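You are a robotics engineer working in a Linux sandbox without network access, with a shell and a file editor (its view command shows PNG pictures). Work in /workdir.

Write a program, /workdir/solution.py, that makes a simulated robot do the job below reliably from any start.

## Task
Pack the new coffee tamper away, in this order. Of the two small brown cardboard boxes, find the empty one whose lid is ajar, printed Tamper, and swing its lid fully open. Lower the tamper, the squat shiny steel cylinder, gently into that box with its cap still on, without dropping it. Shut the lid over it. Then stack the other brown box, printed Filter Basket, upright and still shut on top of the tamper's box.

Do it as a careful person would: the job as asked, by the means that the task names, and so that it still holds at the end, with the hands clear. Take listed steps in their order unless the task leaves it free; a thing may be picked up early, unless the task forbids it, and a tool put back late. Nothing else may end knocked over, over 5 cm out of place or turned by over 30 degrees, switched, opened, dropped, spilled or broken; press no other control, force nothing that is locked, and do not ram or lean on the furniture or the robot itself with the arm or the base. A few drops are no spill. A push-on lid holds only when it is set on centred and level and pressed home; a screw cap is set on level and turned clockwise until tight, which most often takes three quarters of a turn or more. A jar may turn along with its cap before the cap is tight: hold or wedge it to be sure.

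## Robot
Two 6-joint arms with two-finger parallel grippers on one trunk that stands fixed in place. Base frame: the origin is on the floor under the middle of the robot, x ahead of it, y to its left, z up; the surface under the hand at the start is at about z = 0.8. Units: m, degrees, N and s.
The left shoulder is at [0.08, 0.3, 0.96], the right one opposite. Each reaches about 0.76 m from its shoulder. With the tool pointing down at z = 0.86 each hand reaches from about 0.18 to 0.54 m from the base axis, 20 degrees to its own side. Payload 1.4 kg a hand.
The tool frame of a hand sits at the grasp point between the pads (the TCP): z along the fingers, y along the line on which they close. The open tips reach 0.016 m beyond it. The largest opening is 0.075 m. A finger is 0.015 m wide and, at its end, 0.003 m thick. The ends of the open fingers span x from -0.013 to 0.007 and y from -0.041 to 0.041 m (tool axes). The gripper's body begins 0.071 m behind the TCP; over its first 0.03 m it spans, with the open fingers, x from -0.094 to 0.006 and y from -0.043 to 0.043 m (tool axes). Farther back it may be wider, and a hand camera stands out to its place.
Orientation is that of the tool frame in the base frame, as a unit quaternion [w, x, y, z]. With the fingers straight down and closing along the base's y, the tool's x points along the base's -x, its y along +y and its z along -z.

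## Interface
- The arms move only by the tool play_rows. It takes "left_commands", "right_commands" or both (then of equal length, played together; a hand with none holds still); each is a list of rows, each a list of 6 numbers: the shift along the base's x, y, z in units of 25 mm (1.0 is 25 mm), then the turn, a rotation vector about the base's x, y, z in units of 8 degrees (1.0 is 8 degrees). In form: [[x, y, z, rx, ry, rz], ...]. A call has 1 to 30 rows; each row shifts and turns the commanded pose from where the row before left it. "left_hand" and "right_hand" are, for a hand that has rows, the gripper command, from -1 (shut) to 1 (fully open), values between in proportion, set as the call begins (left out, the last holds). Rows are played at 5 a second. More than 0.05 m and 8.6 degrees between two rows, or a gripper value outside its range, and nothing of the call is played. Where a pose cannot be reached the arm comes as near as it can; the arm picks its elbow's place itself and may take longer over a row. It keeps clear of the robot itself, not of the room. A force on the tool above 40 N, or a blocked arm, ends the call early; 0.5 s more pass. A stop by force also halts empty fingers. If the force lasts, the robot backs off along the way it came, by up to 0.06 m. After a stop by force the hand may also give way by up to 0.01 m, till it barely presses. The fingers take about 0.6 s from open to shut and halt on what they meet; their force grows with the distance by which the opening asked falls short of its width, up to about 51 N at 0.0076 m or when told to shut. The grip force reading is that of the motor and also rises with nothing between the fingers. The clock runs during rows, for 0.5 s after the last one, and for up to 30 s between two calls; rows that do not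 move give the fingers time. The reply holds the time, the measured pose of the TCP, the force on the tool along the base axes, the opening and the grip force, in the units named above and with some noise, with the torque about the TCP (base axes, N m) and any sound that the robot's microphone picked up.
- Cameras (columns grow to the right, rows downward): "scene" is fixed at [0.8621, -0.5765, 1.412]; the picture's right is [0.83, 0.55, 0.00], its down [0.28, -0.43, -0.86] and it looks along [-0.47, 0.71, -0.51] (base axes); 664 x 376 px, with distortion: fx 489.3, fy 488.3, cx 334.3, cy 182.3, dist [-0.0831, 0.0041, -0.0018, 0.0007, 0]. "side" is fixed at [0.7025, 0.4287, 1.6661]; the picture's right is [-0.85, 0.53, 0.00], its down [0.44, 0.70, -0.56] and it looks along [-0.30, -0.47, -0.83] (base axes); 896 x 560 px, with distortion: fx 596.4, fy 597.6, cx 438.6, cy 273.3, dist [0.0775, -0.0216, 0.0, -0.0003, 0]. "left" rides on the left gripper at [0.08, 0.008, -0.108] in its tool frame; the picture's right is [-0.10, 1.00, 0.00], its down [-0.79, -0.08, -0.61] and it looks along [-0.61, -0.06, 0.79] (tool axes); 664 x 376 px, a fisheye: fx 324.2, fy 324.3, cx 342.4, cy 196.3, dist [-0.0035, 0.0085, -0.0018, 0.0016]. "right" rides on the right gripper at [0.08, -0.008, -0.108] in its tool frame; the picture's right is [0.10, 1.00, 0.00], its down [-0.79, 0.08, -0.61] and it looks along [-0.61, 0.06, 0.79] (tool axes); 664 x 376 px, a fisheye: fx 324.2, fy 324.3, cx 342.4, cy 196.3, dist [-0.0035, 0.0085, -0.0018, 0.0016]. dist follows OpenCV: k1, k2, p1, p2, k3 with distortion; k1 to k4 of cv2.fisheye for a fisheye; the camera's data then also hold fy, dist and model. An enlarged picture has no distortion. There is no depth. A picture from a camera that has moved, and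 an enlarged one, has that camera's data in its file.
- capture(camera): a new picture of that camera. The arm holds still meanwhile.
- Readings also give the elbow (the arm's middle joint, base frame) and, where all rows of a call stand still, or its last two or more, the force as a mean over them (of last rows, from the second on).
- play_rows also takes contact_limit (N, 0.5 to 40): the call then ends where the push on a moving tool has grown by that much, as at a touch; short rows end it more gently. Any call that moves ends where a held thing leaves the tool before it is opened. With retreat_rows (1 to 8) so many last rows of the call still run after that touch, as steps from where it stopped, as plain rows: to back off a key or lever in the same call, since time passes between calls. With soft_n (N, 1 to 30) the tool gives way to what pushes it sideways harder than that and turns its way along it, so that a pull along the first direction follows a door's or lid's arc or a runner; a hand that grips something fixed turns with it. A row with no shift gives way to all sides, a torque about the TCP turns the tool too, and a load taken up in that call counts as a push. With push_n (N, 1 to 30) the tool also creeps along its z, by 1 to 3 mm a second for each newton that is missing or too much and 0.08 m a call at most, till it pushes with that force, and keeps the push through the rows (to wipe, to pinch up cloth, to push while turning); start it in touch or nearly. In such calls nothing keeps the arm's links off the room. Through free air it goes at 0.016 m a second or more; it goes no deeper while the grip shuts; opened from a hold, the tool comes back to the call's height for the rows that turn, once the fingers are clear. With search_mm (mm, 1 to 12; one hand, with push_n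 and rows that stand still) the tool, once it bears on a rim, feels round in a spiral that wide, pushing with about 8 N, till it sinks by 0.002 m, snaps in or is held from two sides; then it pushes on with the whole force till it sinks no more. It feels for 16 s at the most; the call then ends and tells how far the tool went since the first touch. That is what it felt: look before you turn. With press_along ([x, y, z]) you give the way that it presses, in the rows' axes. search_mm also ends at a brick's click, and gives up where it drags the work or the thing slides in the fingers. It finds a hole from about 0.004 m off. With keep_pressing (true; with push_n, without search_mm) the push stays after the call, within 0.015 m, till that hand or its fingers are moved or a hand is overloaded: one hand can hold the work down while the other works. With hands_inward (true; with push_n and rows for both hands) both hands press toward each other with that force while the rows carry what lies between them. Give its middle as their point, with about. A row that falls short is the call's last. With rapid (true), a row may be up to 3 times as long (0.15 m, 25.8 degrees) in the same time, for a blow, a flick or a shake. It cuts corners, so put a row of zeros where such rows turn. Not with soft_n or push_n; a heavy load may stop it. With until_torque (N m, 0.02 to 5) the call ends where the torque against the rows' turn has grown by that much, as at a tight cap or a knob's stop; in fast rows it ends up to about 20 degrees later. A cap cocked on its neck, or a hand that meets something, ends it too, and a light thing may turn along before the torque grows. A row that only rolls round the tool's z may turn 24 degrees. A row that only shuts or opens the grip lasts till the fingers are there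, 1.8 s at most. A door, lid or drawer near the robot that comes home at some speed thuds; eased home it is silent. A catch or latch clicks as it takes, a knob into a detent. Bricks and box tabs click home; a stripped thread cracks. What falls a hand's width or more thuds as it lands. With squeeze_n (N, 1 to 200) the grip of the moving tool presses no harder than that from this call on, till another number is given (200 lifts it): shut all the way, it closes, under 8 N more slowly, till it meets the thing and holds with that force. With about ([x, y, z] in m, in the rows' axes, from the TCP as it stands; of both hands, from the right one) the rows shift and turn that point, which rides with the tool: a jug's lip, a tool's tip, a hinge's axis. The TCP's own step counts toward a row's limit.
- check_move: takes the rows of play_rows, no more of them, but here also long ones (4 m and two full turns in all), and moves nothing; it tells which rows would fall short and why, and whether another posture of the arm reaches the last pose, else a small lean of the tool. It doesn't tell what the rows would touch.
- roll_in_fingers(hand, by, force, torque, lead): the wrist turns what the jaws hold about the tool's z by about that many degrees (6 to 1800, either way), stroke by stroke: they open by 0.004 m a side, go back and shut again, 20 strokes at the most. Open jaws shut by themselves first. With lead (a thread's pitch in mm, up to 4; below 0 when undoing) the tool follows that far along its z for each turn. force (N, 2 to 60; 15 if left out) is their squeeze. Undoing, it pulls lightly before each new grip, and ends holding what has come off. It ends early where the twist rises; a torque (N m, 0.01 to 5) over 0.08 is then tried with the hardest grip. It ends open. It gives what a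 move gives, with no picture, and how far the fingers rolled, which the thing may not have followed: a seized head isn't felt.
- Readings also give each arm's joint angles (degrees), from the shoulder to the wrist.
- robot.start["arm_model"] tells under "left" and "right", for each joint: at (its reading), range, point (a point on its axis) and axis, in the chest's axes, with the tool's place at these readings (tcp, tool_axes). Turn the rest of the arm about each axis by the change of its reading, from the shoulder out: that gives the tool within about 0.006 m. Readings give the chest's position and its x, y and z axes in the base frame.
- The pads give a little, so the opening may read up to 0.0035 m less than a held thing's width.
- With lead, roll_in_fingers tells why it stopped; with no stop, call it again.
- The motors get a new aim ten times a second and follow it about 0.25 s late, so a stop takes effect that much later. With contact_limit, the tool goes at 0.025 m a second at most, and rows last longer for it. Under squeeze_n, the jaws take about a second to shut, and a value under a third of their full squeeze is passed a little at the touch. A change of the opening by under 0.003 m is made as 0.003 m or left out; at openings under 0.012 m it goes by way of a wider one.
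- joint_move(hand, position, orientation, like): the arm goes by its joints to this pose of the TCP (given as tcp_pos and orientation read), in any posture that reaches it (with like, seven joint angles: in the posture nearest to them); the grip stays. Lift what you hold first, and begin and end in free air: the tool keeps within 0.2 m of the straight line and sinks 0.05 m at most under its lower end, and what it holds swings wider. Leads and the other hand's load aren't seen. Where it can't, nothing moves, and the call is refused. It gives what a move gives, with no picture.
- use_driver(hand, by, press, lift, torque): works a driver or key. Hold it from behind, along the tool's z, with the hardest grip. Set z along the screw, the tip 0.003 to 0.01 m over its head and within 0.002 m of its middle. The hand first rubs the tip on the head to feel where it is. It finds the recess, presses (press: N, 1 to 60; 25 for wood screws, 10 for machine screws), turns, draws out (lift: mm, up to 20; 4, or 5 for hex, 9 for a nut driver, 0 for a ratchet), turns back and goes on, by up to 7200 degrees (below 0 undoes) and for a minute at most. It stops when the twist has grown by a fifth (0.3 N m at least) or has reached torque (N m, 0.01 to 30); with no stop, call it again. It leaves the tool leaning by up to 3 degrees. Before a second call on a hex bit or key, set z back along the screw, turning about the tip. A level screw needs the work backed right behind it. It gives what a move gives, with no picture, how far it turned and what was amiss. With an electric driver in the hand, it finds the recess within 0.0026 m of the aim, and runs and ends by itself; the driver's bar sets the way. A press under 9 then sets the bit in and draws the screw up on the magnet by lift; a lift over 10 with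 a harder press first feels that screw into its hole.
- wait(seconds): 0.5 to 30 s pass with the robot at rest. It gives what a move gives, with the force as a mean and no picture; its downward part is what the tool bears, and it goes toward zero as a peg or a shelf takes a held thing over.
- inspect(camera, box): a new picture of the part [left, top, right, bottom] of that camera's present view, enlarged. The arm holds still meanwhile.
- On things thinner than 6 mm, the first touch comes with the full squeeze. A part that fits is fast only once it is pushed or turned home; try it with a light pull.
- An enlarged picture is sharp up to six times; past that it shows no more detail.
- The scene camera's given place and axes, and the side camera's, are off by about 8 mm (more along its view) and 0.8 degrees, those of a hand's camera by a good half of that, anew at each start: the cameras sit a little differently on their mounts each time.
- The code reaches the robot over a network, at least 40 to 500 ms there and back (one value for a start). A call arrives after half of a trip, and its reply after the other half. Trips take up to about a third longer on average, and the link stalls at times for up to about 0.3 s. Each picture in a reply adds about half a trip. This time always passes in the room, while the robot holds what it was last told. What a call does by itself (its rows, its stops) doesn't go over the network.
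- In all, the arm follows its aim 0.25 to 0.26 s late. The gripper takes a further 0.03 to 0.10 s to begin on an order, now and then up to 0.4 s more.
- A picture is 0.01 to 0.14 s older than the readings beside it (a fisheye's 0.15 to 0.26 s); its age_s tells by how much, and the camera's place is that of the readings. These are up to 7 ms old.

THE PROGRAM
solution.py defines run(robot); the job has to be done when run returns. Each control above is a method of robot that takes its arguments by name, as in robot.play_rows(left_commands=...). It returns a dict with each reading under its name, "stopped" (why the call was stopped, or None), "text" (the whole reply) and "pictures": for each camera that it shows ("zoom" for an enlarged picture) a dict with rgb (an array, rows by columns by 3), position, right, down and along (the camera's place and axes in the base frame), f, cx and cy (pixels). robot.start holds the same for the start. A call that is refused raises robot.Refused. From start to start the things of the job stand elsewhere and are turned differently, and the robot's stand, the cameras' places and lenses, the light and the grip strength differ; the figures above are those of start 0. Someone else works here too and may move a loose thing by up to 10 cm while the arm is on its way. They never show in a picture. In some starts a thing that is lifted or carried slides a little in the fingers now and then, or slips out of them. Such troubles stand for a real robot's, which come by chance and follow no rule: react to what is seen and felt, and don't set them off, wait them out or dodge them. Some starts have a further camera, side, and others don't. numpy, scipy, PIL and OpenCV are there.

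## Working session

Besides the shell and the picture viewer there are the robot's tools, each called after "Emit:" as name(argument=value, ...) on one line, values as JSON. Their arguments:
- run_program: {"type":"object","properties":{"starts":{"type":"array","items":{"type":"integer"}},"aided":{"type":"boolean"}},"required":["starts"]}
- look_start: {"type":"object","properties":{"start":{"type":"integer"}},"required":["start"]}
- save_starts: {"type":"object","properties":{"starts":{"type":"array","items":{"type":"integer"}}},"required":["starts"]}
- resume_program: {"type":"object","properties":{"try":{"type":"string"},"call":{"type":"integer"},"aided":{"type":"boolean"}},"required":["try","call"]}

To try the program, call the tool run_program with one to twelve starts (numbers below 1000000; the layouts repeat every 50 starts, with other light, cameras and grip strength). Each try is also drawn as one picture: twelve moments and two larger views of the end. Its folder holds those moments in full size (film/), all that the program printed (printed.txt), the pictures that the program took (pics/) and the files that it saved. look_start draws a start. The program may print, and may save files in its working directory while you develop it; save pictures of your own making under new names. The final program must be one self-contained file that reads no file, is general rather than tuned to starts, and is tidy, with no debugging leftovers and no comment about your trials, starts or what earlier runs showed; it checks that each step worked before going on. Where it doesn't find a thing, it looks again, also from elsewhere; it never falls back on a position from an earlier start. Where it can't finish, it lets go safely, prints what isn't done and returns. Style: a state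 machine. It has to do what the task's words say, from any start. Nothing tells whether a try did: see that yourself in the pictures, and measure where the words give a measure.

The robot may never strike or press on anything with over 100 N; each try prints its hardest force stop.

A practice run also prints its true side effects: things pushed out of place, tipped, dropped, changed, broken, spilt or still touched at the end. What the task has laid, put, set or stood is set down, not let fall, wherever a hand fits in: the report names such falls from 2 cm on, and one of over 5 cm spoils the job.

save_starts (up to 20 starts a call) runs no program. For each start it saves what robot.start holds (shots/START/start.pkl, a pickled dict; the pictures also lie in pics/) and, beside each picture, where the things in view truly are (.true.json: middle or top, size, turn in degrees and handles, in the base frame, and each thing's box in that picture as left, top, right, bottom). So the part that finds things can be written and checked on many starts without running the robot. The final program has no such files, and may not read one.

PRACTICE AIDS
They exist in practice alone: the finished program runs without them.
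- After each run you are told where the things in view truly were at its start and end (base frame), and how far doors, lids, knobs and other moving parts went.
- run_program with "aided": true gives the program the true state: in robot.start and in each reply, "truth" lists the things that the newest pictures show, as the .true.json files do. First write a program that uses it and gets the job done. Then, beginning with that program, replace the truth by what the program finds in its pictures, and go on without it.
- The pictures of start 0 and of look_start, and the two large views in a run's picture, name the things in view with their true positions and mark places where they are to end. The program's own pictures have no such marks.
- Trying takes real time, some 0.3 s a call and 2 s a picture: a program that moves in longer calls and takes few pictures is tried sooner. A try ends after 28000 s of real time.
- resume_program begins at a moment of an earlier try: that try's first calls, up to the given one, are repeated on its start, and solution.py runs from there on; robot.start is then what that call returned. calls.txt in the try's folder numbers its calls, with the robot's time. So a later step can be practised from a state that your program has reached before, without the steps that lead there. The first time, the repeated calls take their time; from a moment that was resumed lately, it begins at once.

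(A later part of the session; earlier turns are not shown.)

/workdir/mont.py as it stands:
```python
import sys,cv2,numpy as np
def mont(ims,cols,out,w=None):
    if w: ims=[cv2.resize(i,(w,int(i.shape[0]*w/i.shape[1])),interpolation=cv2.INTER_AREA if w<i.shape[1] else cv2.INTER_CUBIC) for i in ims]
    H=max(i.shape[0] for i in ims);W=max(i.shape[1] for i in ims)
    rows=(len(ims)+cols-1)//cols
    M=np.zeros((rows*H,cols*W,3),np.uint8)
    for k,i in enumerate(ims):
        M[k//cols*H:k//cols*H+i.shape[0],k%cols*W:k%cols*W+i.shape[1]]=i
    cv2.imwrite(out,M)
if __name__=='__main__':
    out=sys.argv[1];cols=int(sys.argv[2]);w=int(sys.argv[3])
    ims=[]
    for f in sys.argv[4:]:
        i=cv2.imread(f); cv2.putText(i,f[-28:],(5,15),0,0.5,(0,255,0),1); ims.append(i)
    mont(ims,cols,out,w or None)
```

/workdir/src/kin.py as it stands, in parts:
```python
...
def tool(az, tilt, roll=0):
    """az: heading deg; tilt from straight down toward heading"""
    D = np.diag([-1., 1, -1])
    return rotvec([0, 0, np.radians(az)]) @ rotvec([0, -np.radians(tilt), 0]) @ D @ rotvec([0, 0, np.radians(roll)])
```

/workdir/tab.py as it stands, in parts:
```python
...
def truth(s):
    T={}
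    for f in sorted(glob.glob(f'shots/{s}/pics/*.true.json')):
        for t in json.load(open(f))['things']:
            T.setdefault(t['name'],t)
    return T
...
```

```bash
cd /workdir; cat > src/devbase.py <<'E'
import pickle
def quatR(q): return Rot.from_quat([q[1],q[2],q[3],q[0]]).as_matrix()
class Dev:
    def __init__(s,robot):
        s.r=robot; s.last=dict(robot.start); s.log=[]
        s.cmd={h:s.pose(h) for h in('left','right')}
        s.truth={}
        s.upd(robot.start)
    def upd(s,r):
        s.last.update(r)
        for t in r.get('truth',[]): s.truth[t['name']]=t
    def call(s,name,**k):
        r=getattr(s.r,name)(**k); s.upd(r)
        s.log.append((name,k,{a:b for a,b in r.items() if a!='pictures'},list(r['pictures'])))
        return r
    def pose(s,h): return np.array(s.last[h+'_tcp_pos']),quatR(s.last[h+'_orientation'])
    def go(s,h,p,R=None,v=0.03,hold=0,grip=None,**k):
        p0,R0=s.cmd[h]; R=R0 if R is None else R; p=np.array(p,float)
        w=np.degrees(Rot.from_matrix(R@R0.T).as_rotvec())
        n=int(np.ceil(max(np.linalg.norm(p-p0)/v,np.linalg.norm(w)/8,1)))
        rows=[list(np.r_[(p-p0)/0.025,w/8]/n)]*n+[[0]*6]*hold
        for i in range(0,len(rows),30):
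            kw={h+'_commands':rows[i:i+30]}
            if grip is not None: kw[h+'_hand']=grip
            r=s.call('play_rows',**kw,**k)
        s.cmd[h]=(p,R)
        s.show(h,r)
        return r
    def show(s,h,r):
        p,R=s.pose(h);pc,Rc=s.cmd[h]
        print(len(s.log),'t%.1f'%r['t'],h[0],p.round(4),'err',((p-pc)*1000).round(1),np.degrees(Rot.from_matrix(R@Rc.T).as_rotvec()).round(1),'F',r[h+'_ft_force'],'op',r[h+'_opening'],r[h+'_finger_force'],r['stopped'] or '',[l for l in r['text'].split('\n') if 'sound' in l or 'hear' in l])
    def settle(s,h,p,R,n=2):
        for i in range(n):
            pr,Rr=s.pose(h);pc,Rc=s.cmd[h]
            s.go(h,pc+(p-pr),R@Rr.T@Rc,hold=1)
    def save(s): pickle.dump(s.log,open('log.pkl','wb'))
def run(robot):
    import io,contextlib,traceback
    d=Dev(robot)
    with open('out.txt','w') as f, contextlib.redirect_stdout(f):
        try: exp(d)
        except Exception: traceback.print_exc(file=f)
    d.save()
E
cat > src/e1.py <<'E'
def exp(d):
    h='right'
    p,R=d.pose(h)
    for i in range(2): r=d.go(h,p)
    print(r['text'],r['pictures'].keys())
    d.go(h,p+[0,0,0.1]);d.go(h,p+[0,0,0.1]);d.go(h,p+[0,0,0.1],hold=4)
    q=p+[0,0,0.1]
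    for ax in range(3):
      for sg in(1,1,1,1,-1,-1,-1,-1,-1,-1):
        q=q+np.eye(3)[ax]*0.002*sg; d.go(h,q)
    c=np.array(d.truth['tamper box']['centre'])
    az=np.degrees(np.arctan2(c[1]+0.3,c[0]-0.06))
    for z,t,da in((1.0,10,0),(0.95,0,0),(0.95,30,0),(0.95,10,50),(0.95,10,-50)):
        R=tool(az+da,t);p=np.r_[c[:2],z]
        d.go(h,p,R);d.settle(h,p,R)
        print('  res',((d.pose(h)[0]-p)*1000).round(1))
        d.call('capture',camera=h)
    d.call('capture',camera='side')
    d.call('inspect',camera=h,box=[200,100,480,300])
E
cat src/kin.py src/devbase.py src/e1.py > solution.py
```

```text
(no output)
```

Emit:
run_program(starts=[0], aided=true)

```text
start 0: the program ran to its end; ended at 62 s after 57 calls; force stops 0; side effects: none; picture: runs/005_start0/film.png
truly, at the start (base frame, m): tamper box lid middle [0.422, -0.026, 0.894], turned to 44.3 degrees (shut 0.0, open 150.0); coffee tamper middle [0.651, 0.008, 0.845], turned -70.0 degrees; tamper box middle [0.417, -0.029, 0.834], turned 122.0 degrees; basket box middle [0.696, 0.19, 0.832], turned -74.0 degrees; tamping mat middle [0.56, -0.38, 0.803], turned -86.0 degrees; espresso cup middle [0.525, 0.46, 0.828], turned 180.0 degrees; espresso cup middle [0.54, 0.55, 0.828], turned 110.0 degrees; milk pitcher middle [0.651, 0.435, 0.847], turned 60.0 degrees; basket box lid middle [0.7, 0.191, 0.864], turned to -0.0 degrees (shut 0.0, open 150.0); teaspoon middle [0.715, -0.41, 0.807], turned -10.0 degrees; kitchen scale middle [0.58, -0.61, 0.809], turned -90.0 degrees; bubble wrap middle [0.644, 0.031, 0.803], its own corners [[0.595, 0.128, 0.809], [0.597, -0.067, 0.809], [0.703, -0.07, 0.803], [0.695, 0.129, 0.803]], 100% lying open; kitchen scale tare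 button middle [0.494, -0.665, 0.819], slid to -0.0 (shut 0.0, open 0.002); tamper cap middle [0.651, 0.008, 0.818], turned -70.0 degrees; sugar bowl middle [0.74, -0.495, 0.82], turned -90.0 degrees
truly, at the end (base frame, m): tamper box lid middle [0.422, -0.026, 0.894], turned to 44.3 degrees (shut 0.0, open 150.0); coffee tamper middle [0.651, 0.008, 0.845], turned -70.0 degrees; tamper box middle [0.417, -0.029, 0.834], turned 122.0 degrees; basket box middle [0.696, 0.19, 0.832], turned -74.0 degrees; espresso cup middle [0.525, 0.46, 0.828], turned 180.0 degrees; tamper cap middle [0.651, 0.008, 0.818], turned -70.0 degrees; bubble wrap middle [0.644, 0.031, 0.803], its own corners [[0.595, 0.128, 0.809], [0.597, -0.067, 0.809], [0.703, -0.07, 0.803], [0.695, 0.129, 0.803]], 100% lying open; espresso cup middle [0.54, 0.55, 0.828], turned 110.0 degrees; milk pitcher middle [0.651, 0.435, 0.847], turned 60.0 degrees; basket box lid middle [0.7, 0.191, 0.864], turned to -0.0 degrees (shut 0.0, open 150.0); latte cup middle [0.756, 0.021, 0.839], turned -90.0 degrees; tamping mat middle [0.56, -0.38, 0.803], turned -86.0 degrees
truly, parts that move: tamper box lid turns from 0 (shut) to 150 (open) degrees: 44.3 at the start, 44.3 to 44.3 on the way, 44.3 at the end; basket box lid turns from 0 (shut) to 150 (open) degrees: -0 at the start, -0 to -0 on the way, -0 at the end; kitchen scale tare button slides from 0 (shut) to 2 (open) mm: -0 at the start, -0 to -0 on the way, -0 at the end
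```

```bash
cd /workdir; R=runs/005_start0; ls $R $R/pics | tr '\n' ' '; cat $R/out.txt; python3 mont.py v/a.png 3 664 $R/pics/0[0-9][1-9]_*.png $R/pics/0[1-9]0_*.png
```

```text
runs/005_start0: calls.txt film film.png log.pkl out.txt pics printed.txt solution.py  runs/005_start0/pics: 000_left.json 000_left.png 000_right.json 000_right.png 000_scene.json 000_scene.png 000_side.json 000_side.png 045_right.json 045_right.png 050_right.json 050_right.png 055_right.json 055_right.png 060_right.json 060_right.png 065_right.json 065_right.png 066_side.json 066_side.png 067_zoom.json 067_zoom.png 1 t0.9 r [ 0.3967 -0.2993  0.8842] err [0.1 0.2 0. ] [0.  0.  0.1] F [0.2, -0.1, -0.3] op 0.0751 0.1  []
2 t1.9 r [ 0.3967 -0.2993  0.8842] err [0.1 0.2 0. ] [0.  0.  0.1] F [0.6, -0.2, 0.5] op 0.0751 0.0  []
t: 1.9
left_tcp_pos: [0.3979, 0.3007, 0.8851]
left_orientation: [0.003, 0.001, 1.0, -0.003]
left_ft_force: [-0.9, 0.0, 0.4]
left_mean force: [0.24, 0.26, 0.08]
left_ft_torque: [0.03, -0.03, -0.02]
left_opening: 0.0751
left_finger_force: 0.1
left_joint angles: [-0.3, 26.7, 0.0, 93.3, 59.8, 89.6, -0.3]
left_elbow: [0.1984, 0.301, 1.1961]
right_tcp_pos: [0.3967, -0.2993, 0.8842]
right_orientation: [-0.001, -0.005, 1.0, -0.004]
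right_ft_force: [0.6, -0.2, 0.5]
right_mean force: [0.02, 0.21, 0.0]
right_ft_torque: [0.02, 0.0, -0.01]
right_opening: 0.0751
right_finger_force: 0.0
right_joint angles: [0.3, 26.8, 0.0, 93.3, 60.0, 90.4, -0.3]
right_elbow: [0.199, -0.2989, 1.1959]
right joints allow a turn about the tool's z of: [120.0, -120.0]
chest position: [0.0001, -0.0002, 0.96]
chest axes: [[1.0, 0.0, 0.0], [0.0, 1.0, 0.0], [0.0, 0.0, 1.0]] dict_keys([])
3 t3.4 r [ 0.3952 -0.2993  0.9801] err [-1.4  0.2 -4.1] [0.1 0.7 0.1] F [-0.1, 0.2, -2.1] op 0.0751 0.0  []
4 t4.4 r [ 0.3949 -0.2995  0.9805] err [-1.7  0.  -3.7] [ 0.1  0.8 -0. ] F [-0.7, 0.0, -1.2] op 0.0751 0.1  []
5 t6.1 r [ 0.395  -0.2995  0.9806] err [-1.6  0.  -3.6] [ 0.1  0.7 -0. ] F [-0.1, -0.5, -3.0] op 0.0751 0.0  []
6 t7.0 r [ 0.3968 -0.2995  0.9825] err [-1.8  0.  -1.7] [0.1 0.3 0.1] F [-3.4, 0.6, -1.7] op 0.0751 0.1  []
7 t8.0 r [ 0.3997 -0.2997  0.986 ] err [-0.9 -0.2  1.8] [ 0.1 -0.3  0. ] F [-4.9, -0.7, -2.9] op 0.0751 0.1  []
8 t9.0 r [ 0.4006 -0.2997  0.9857] err [-2.  -0.2  1.5] [ 0.1 -0.3  0. ] F [-5.8, 0.1, -3.1] op 0.0751 0.0  []
9 t9.9 r [ 0.4033 -0.2994  0.9851] err [-1.3  0.1  0.9] [ 0.1 -0.2  0.1] F [-5.2, -0.1, -2.1] op 0.0751 0.1  []
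10 t10.9 r [ 0.4033 -0.2993  0.9853] err [0.7 0.2 1.1] [ 0.1 -0.3  0.1] F [2.0, -0.4, 0.4] op 0.0751 0.0  []
11 t11.8 r [ 0.4016 -0.2994  0.9841] err [ 1.   0.1 -0.1] [-0.   0.1  0.1] F [2.9, -0.4, 1.6] op 0.0751 0.1  []
12 t12.8 r [ 0.3999 -0.2995  0.9815] err [ 1.3  0.  -2.7] [-0.   0.5  0.1] F [6.3, 0.1, 1.9] op 0.0751 0.0  []
13 t13.7 r [ 0.3973 -0.2993  0.981 ] err [ 0.7  0.2 -3.2] [-0.   0.6  0.1] F [7.3, -0.1, 2.1] op 0.0751 0.0  []
14 t14.7 r [ 0.3951 -0.2993  0.9818] err [ 0.5  0.2 -2.4] [-0.   0.6  0.1] F [5.2, -0.6, 1.9] op 0.0751 0.0  []
15 t15.8 r [ 0.393  -0.299   0.9811] err [ 0.4  0.5 -3.1] [0.1 0.7 0.1] F [0.2, 0.2, -0.6] op 0.0751 0.0  []
16 t16.7 r [ 0.3928 -0.2981  0.9811] err [ 0.2 -0.6 -3.1] [0.1 0.7 0.1] F [2.7, -0.7, 0.2] op 0.0751 0.1  []
17 t17.7 r [ 0.3928 -0.2968  0.9815] err [ 0.2 -1.3 -2.7] [0.1 0.7 0.2] F [5.2, -0.5, 2.1] op 0.0751 0.1  []
18 t18.7 r [ 0.3928 -0.2944  0.9812] err [ 0.2 -0.9 -3. ] [0.1 0.7 0.2] F [2.6, -0.5, 0.0] op 0.0751 0.0  []
19 t19.6 r [ 0.3926 -0.2928  0.9816] err [ 0.  -1.3 -2.6] [0.1 0.7 0.1] F [-1.1, -0.8, -0.5] op 0.0751 0.0  []
20 t20.5 r [ 0.393  -0.2939  0.9815] err [ 0.4 -0.4 -2.7] [ 0.1  0.5 -0. ] F [2.2, -0.2, 0.6] op 0.0751 0.0  []
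21 t21.4 r [ 0.3929 -0.2944  0.9816] err [ 0.3  1.1 -2.6] [-0.   0.5 -0.1] F [2.8, 0.3, 0.3] op 0.0751 0.1  []
22 t22.4 r [ 0.3929 -0.296   0.9818] err [ 0.3  1.5 -2.4] [-0.   0.5 -0.1] F [2.9, 0.6, 0.4] op 0.0751 0.0  []
23 t23.3 r [ 0.3931 -0.2973  0.9816] err [ 0.5  2.2 -2.6] [-0.   0.6 -0.1] F [-0.6, 1.3, -1.7] op 0.0751 0.0  []
24 t24.2 r [ 0.3931 -0.2991  0.9816] err [ 0.5  2.4 -2.6] [-0.   0.5 -0.1] F [-0.8, 0.9, -1.6] op 0.0751 0.1  []
25 t25.2 r [ 0.3933 -0.3011  0.9818] err [ 0.7  2.4 -2.4] [-0.   0.5 -0.1] F [3.5, 0.2, 1.2] op 0.0751 0.1  []
26 t26.1 r [ 0.3927 -0.3019  0.9819] err [ 0.1  1.6 -4.3] [ 0.1  0.7 -0. ] F [1.0, 0.4, -1.2] op 0.0751 0.1  []
27 t27.1 r [ 0.3924 -0.3019  0.9842] err [-0.2  1.6 -4. ] [ 0.1  0.7 -0. ] F [-2.0, 0.5, -2.1] op 0.0751 0.0  []
28 t28.0 r [ 0.3929 -0.3018  0.9868] err [ 0.3  1.7 -3.4] [ 0.1  0.5 -0. ] F [-1.9, 1.0, -1.6] op 0.0751 0.1  []
29 t29.0 r [ 0.3924 -0.302   0.9888] err [-0.2  1.5 -3.4] [ 0.1  0.5 -0. ] F [-5.6, 1.3, -3.2] op 0.0751 0.0  []
30 t29.9 r [ 0.3933 -0.302   0.9887] err [ 0.7  1.5 -1.5] [ 0.1  0.2 -0.1] F [2.6, -0.6, -0.1] op 0.0751 0.0  []
31 t30.9 r [ 0.394  -0.3023  0.9879] err [ 1.4  1.2 -0.3] [ 0.1  0.2 -0. ] F [3.2, 0.7, 2.5] op 0.0751 0.0  []
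32 t31.8 r [ 0.3934 -0.3026  0.9844] err [ 0.8  0.9 -1.8] [-0.   0.3 -0. ] F [4.5, 0.1, 2.2] op 0.0751 0.2  []
33 t32.7 r [ 0.3933 -0.3025  0.9833] err [ 0.7  1.  -0.9] [-0.   0.3 -0. ] F [3.8, -0.2, 2.1] op 0.0751 0.0  []
34 t33.7 r [ 0.3927 -0.3023  0.9801] err [ 0.1  1.2 -2.1] [-0.   0.6 -0.1] F [4.4, 1.2, 2.5] op 0.0751 0.1  []
35 t34.6 r [ 0.3939 -0.3023  0.9792] err [ 1.3  1.2 -1. ] [-0.   0.3 -0.1] F [4.0, 0.2, 1.0] op 0.0751 0.1  []
36 t37.4 r [ 0.4135 -0.0487  1.0002] err [ -3.5 -19.7   0.2] [ 0.5  0.3 -2.8] F [-6.2, -4.8, -3.2] op 0.0751 0.1  []
37 t38.4 r [ 0.414  -0.0452  1.0002] err [ -6.5 -35.9   0.4] [ 1.   0.3 -5.1] F [0.3, 0.4, 0.6] op 0.0751 0.1  []
38 t39.5 r [ 0.4132 -0.0423  0.9991] err [-10.3 -49.2  -0.5] [ 1.4  0.2 -6.6] F [-4.2, -4.5, -2.3] op 0.0751 0.0  []
  res [ -3.8 -13.3  -0.9]
40 t41.2 r [ 0.407  -0.0756  0.9499] err [-10.  -46.6  -0.1] [ 0.7 -1.1 -5.7] F [5.1, 2.7, 3.2] op 0.0751 0.0  []
41 t42.4 r [ 0.4111 -0.0649  0.9467] err [-15.9 -82.5  -3.4] [  1.   -1.5 -10.3] F [-9.6, -7.8, -3.7] op 0.0751 0.1  []
42 t43.3 r [ 0.4102 -0.0612  0.9472] err [ -22.7 -114.7   -6.2] [  1.5  -2.3 -14.3] F [0.5, 0.2, -0.2] op 0.0751 0.1  []
  res [ -6.8 -32.2  -2.8]
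44 t45.4 r [ 0.3948 -0.1402  0.9402] err [ -22.2 -111.2   -9.8] [  6.5   2.6 -12.4] F [4.9, 3.1, 2.0] op 0.0751 0.0  []
45 t47.2 r [ 0.4143 -0.0321  0.9509] err [ -24.9 -114.3   -8.9] [  7.3   2.7 -12.6] F [-4.0, -3.2, -1.2] op 0.0751 0.0  []
46 t48.3 r [ 0.4177 -0.0285  0.9501] err [ -24.2 -113.8   -8.8] [  7.5   2.2 -12.6] F [-4.1, -3.2, -2.3] op 0.0751 0.1  []
  res [0.7 0.5 0.1]
48 t50.8 r [ 0.3922 -0.1414  0.9424] err [ -24.8 -112.4   -7.6] [  2.2   2.1 -13.9] F [-0.7, -0.8, -0.1] op 0.0751 0.1  []
49 t52.5 r [ 0.4149 -0.0292  0.9531] err [ -26.9 -112.6   -4.5] [  2.6   2.3 -14.4] F [-4.6, -3.6, -2.2] op 0.0751 0.0  []
50 t53.6 r [ 0.4182 -0.029   0.9499] err [ -25.7 -112.6   -4.6] [  2.8   2.2 -14.2] F [-2.5, -2.2, 0.4] op 0.0751 0.0  []
  res [ 1.2  0.  -0.1]
52 t57.7 r [ 0.3939 -0.1382  0.9382] err [ -23.1 -109.2  -11.8] [  1.8  -2.2 -13.5] F [5.8, 2.4, 2.3] op 0.0751 0.0  []
53 t59.6 r [ 0.4174 -0.0326  0.9561] err [ -22.7 -112.8   -5.7] [  2.3  -2.9 -14.2] F [-6.2, -4.5, -2.3] op 0.0751 0.1  []
54 t60.7 r [ 0.417  -0.0296  0.9506] err [ -22.7 -113.4   -5.1] [  2.1  -3.2 -14.5] F [-4.7, -4.5, -1.9] op 0.0751 0.0  []
  res [ 0.  -0.6  0.6]
```

```bash
cd /workdir; R=runs/005_start0; python3 - <<E
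import pickle
L=pickle.load(open('$R/log.pkl','rb'))
for i in (35,36,37,39,40,43,44):
    print(i+1,[l for l in L[i][2]['text'].split('\n') if not l.startswith(('left','chest','right_ft','right_op','right_fi'))])
E
```

```text
36 ['t: 37.4', 'right_tcp_pos: [0.4135, -0.0487, 1.0002]', 'right_orientation: [0.082, -0.294, 0.952, 0.031]', 'right_joint angles: [35.2, 43.1, 0.0, 39.3, 87.6, 89.6, 0.9]', 'right_elbow: [0.224, -0.1841, 1.153]', 'right hand out of reach, approached as far as the arm can: row 10 (row 10: joint 4 at its end (1 is at the shoulder); short by 0.02 m and 2.0 degrees)', "right joints allow a turn about the tool's z of: [120.0, -120.0]"]
37 ['t: 38.4', 'right_tcp_pos: [0.414, -0.0452, 1.0002]', 'right_orientation: [0.085, -0.299, 0.95, 0.03]', 'right_joint angles: [35.6, 43.7, 0.0, 38.3, 87.7, 89.7, 0.6]', 'right_elbow: [0.2251, -0.182, 1.1508]', 'right hand out of reach, approached as far as the arm can: row 1 (row 1: joint 4 at its end (1 is at the shoulder); short by 0.016 m and 2.0 degrees)', "right joints allow a turn about the tool's z of: [120.0, -120.0]"]
38 ['t: 39.5', 'right_tcp_pos: [0.4132, -0.0423, 0.9991]', 'right_orientation: [0.085, -0.305, 0.948, 0.03]', 'right_joint angles: [36.0, 43.9, 0.0, 38.2, 87.6, 89.8, 0.4]', 'right_elbow: [0.2241, -0.181, 1.1499]', 'right hand out of reach, approached as far as the arm can: row 1 (row 1: joint 4 at its end (1 is at the shoulder); short by 0.014 m and 2.0 degrees)', "right joints allow a turn about the tool's z of: [120.0, -120.0]"]
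40 ['t: 41.2', 'right_tcp_pos: [0.407, -0.0756, 0.9499]', 'right_orientation: [0.011, -0.271, 0.962, 0.003]', 'right_joint angles: [32.7, 43.8, 0.0, 50.7, 84.2, 90.0, 1.3]', 'right_elbow: [0.23, -0.1898, 1.1511]', "right joints allow a turn about the tool's z of: [120.0, -120.0]"]
41 ['t: 42.4', 'right_tcp_pos: [0.4111, -0.0649, 0.9467]', 'right_orientation: [0.004, -0.281, 0.96, 0.001]', 'right_joint angles: [33.7, 48.4, 0.0, 43.4, 87.7, 90.0, 1.1]', 'right_elbow: [0.2411, -0.179, 1.1349]', 'right hand out of reach, approached as far as the arm can: row 1 (row 1: joint 4 at its end (1 is at the shoulder); short by 0.008 m and 1.0 degrees)', "right joints allow a turn about the tool's z of: [120.0, -120.0]"]
44 ['t: 45.4', 'right_tcp_pos: [0.3948, -0.1402, 0.9402]', 'right_orientation: [0.249, -0.191, 0.943, 0.114]', 'right_joint angles: [22.1, 4.1, 0.0, 112.4, 32.4, 82.7, 1.3]', 'right_elbow: [0.096, -0.2852, 1.2229]', "right joints allow a turn about the tool's z of: [120.0, -120.0]"]
45 ['t: 47.2', 'right_tcp_pos: [0.4143, -0.0321, 0.9509]', 'right_orientation: [0.248, -0.305, 0.915, 0.089]', 'right_joint angles: [36.9, 19.8, 0.0, 90.4, 39.3, 89.4, 0.2]', 'right_elbow: [0.148, -0.2341, 1.2081]', "right joints allow a turn about the tool's z of: [120.0, -120.0]"]
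```

View /workdir/v/a.png

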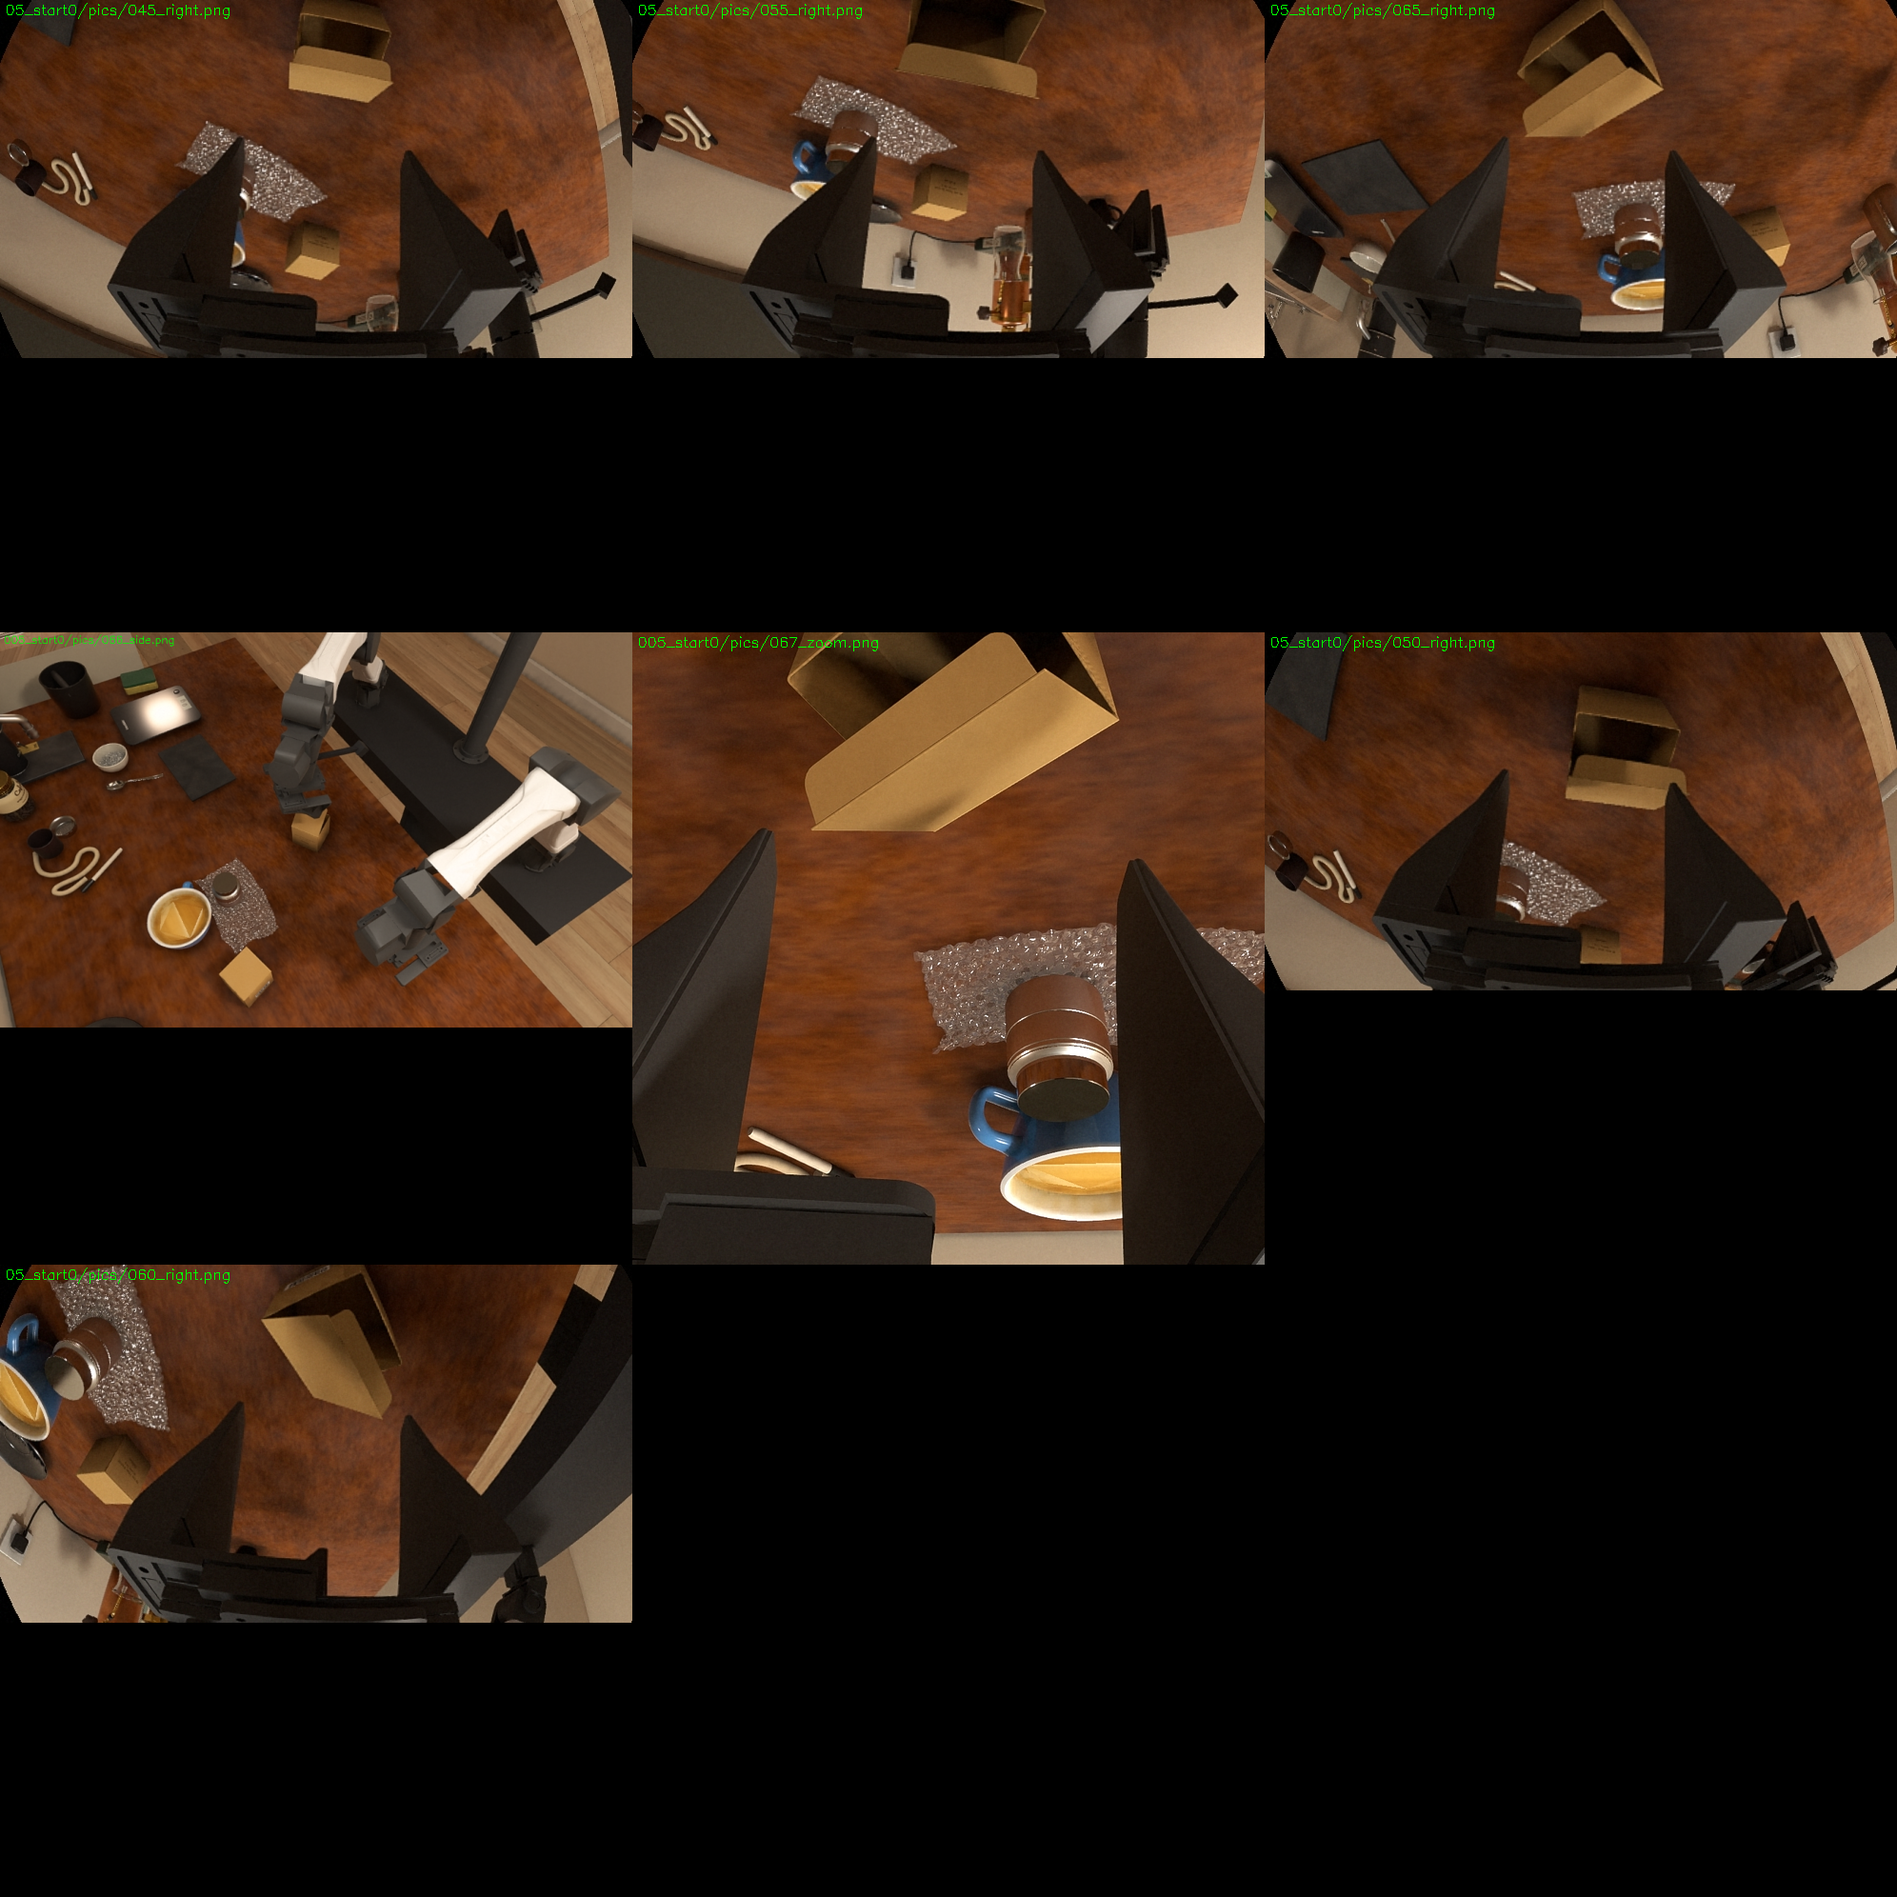

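```bash
cd /workdir; python3 - <<'E'
s=open('src/devbase.py').read()
s=s.replace("p0,R0=s.cmd[h]; R=R0","p0,R0=s.pose(h); R=R0")
s=s.replace("""            pr,Rr=s.pose(h);pc,Rc=s.cmd[h]
            s.go(h,pc+(p-pr),R@Rr.T@Rc,hold=1)
""","""            s.go(h,p,R,hold=1)
    def zoom(s,cam,P,half):
        p=s.cams[cam];d=np.array(P)-p['position']
        x=d@p['right']/(d@p['along']);y=d@p['down']/(d@p['along'])
        r2=x*x+y*y;k=p['dist'];q=1+k[0]*r2+k[1]*r2*r2
        u,v,h=p['cx']+p['f']*x*q,p['cy']+p['fy']*y*q,half*p['f']/(d@p['along'])
        return s.call('inspect',camera=cam,box=[int(u-h),int(v-h),int(u+h),int(v+h)])['pictures']['zoom']
""")
s=s.replace("s.truth={}\n","s.truth={}; s.cams=dict(robot.start['pictures'])\n")
s=s.replace("or 'hear' in l","or 'hear' in l or 'reach' in l")
open('src/devbase.py','w').write(s)
E
cat > src/e2.py <<'E'
def exp(d):
    h='right'
    cam=d.cams['side']
    p=np.array([0.45,-0.12,1.02])
    d.go(h,d.pose(h)[0]+[0,0,0.1])
    # finger profile seen along y, then along x
    v=p-cam['position'];v/=np.linalg.norm(v)
    z=np.cross([0,0,1],v);z/=np.linalg.norm(z)
    if z[0]<0:z=-z
    for y in (v,-v):
        R=np.array([np.cross(y,z),y,z]).T
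        try:
            d.call('joint_move',hand=h,position=list(p),orientation=list(np.roll(Rot.from_matrix(R).as_quat(),1)))
        except Exception as e: print(e); continue
        d.show(h,d.last); d.zoom('side',p-0.08*z,0.12)
    R=np.array([v,np.cross(z,v),z]).T
    d.call('joint_move',hand=h,position=list(p),orientation=list(np.roll(Rot.from_matrix(R).as_quat(),1)))
    d.show(h,d.last); d.zoom('side',p-0.08*z,0.12)
    for g in (1,0.3,-0.4,-1):
        d.go(h,d.pose(h)[0],grip=g,hold=3); d.call('capture',camera=h)
    d.zoom('side',p-0.08*z,0.12)
E
cat src/kin.py src/devbase.py src/e2.py > solution.py
```

```text
(no output)
```

Emit:
run_program(starts=[0], aided=true)

```text
start 0: the program ran to its end; ended at 15 s after 15 calls; force stops 0; side effects: none; picture: runs/006_start0/film.png
truly, at the start (base frame, m): tamper box lid middle [0.422, -0.026, 0.894], turned to 44.3 degrees (shut 0.0, open 150.0); coffee tamper middle [0.651, 0.008, 0.845], turned -70.0 degrees; tamper box middle [0.417, -0.029, 0.834], turned 122.0 degrees; basket box middle [0.696, 0.19, 0.832], turned -74.0 degrees; tamping mat middle [0.56, -0.38, 0.803], turned -86.0 degrees; espresso cup middle [0.525, 0.46, 0.828], turned 180.0 degrees; espresso cup middle [0.54, 0.55, 0.828], turned 110.0 degrees; milk pitcher middle [0.651, 0.435, 0.847], turned 60.0 degrees; basket box lid middle [0.7, 0.191, 0.864], turned to -0.0 degrees (shut 0.0, open 150.0); teaspoon middle [0.715, -0.41, 0.807], turned -10.0 degrees; kitchen scale middle [0.58, -0.61, 0.809], turned -90.0 degrees; bubble wrap middle [0.644, 0.031, 0.803], its own corners [[0.595, 0.128, 0.809], [0.597, -0.067, 0.809], [0.703, -0.07, 0.803], [0.695, 0.129, 0.803]], 100% lying open; kitchen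 scale tare button middle [0.494, -0.665, 0.819], slid to -0.0 (shut 0.0, open 0.002); tamper cap middle [0.651, 0.008, 0.818], turned -70.0 degrees; sugar bowl middle [0.74, -0.495, 0.82], turned -90.0 degrees
truly, at the end (base frame, m): tamper box lid middle [0.422, -0.026, 0.894], turned to 44.3 degrees (shut 0.0, open 150.0); coffee tamper middle [0.651, 0.008, 0.845], turned -70.0 degrees; tamper box middle [0.417, -0.029, 0.834], turned 122.0 degrees; basket box middle [0.696, 0.19, 0.832], turned -74.0 degrees; espresso cup middle [0.525, 0.46, 0.828], turned 180.0 degrees; espresso cup middle [0.54, 0.55, 0.828], turned 110.0 degrees; milk pitcher middle [0.651, 0.435, 0.847], turned 60.0 degrees; tamper cap middle [0.651, 0.008, 0.818], turned -70.0 degrees; basket box lid middle [0.7, 0.191, 0.864], turned to -0.0 degrees (shut 0.0, open 150.0); bubble wrap middle [0.644, 0.031, 0.803], its own corners [[0.595, 0.128, 0.809], [0.597, -0.067, 0.809], [0.703, -0.07, 0.803], [0.695, 0.129, 0.803]], 100% lying open; tamping mat middle [0.56, -0.38, 0.803], turned -86.0 degrees; latte cup middle [0.756, 0.021, 0.839], turned -90.0 degrees
truly, parts that move: tamper box lid turns from 0 (shut) to 150 (open) degrees: 44.3 at the start, 44.3 to 44.3 on the way, 44.3 at the end; basket box lid turns from 0 (shut) to 150 (open) degrees: -0 at the start, -0 to -0 on the way, -0 at the end; kitchen scale tare button slides from 0 (shut) to 2 (open) mm: -0 at the start, -0 to -0 on the way, -0 at the end
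```

```bash
cd /workdir; R=$(ls -d runs/* | tail -1); cat $R/out.txt; ls $R/pics | grep png; python3 mont.py v/a.png 2 896 $R/pics/*zoom.png
```

```text
1 t1.5 r [ 0.3972 -0.2995  0.9793] err [ 0.6  0.  -4.9] [0.1 0.5 0.1] F [-4.2, 0.9, -2.7] op 0.0751 0.1  []
it found no way there; nothing moved
2 t3.5 r [ 0.4519 -0.1186  1.0174] err [ 55.3 180.9  33.2] [ 18.8 -93.4 -55.5] F [4.6, 2.7, -1.0] op 0.0751 0.1  []
4 t5.4 r [ 0.4501 -0.1226  1.0203] err [ 53.5 176.9  36.1] [-49.2 -75.3  14.3] F [-3.7, -6.1, 0.4] op 0.0751 0.1  []
6 t7.3 r [ 0.4502 -0.1224  1.0204] err [0.1 0.2 0.1] [-0.1 -0.  -0.1] F [-2.3, -3.3, 1.2] op 0.0751 0.1  []
8 t9.5 r [ 0.4502 -0.1223  1.0205] err [0.  0.1 0.1] [0. 0. 0.] F [-0.6, -2.7, -0.1] op 0.0488 0.1  []
10 t11.6 r [ 0.4502 -0.1222  1.0206] err [0.  0.1 0.1] [ 0.1 -0.  -0.1] F [-1.0, -2.0, -0.3] op 0.0229 0.0  []
12 t13.7 r [ 0.45   -0.122   1.0205] err [-0.2  0.2 -0.1] [ 0.  -0.   0.2] F [-1.0, -2.5, 0.6] op 0.0 38.9  []
000_left.png
000_right.png
000_scene.png
000_side.png
004_zoom.png
007_zoom.png
009_right.png
011_right.png
014_right.png
016_right.png
017_zoom.png
```

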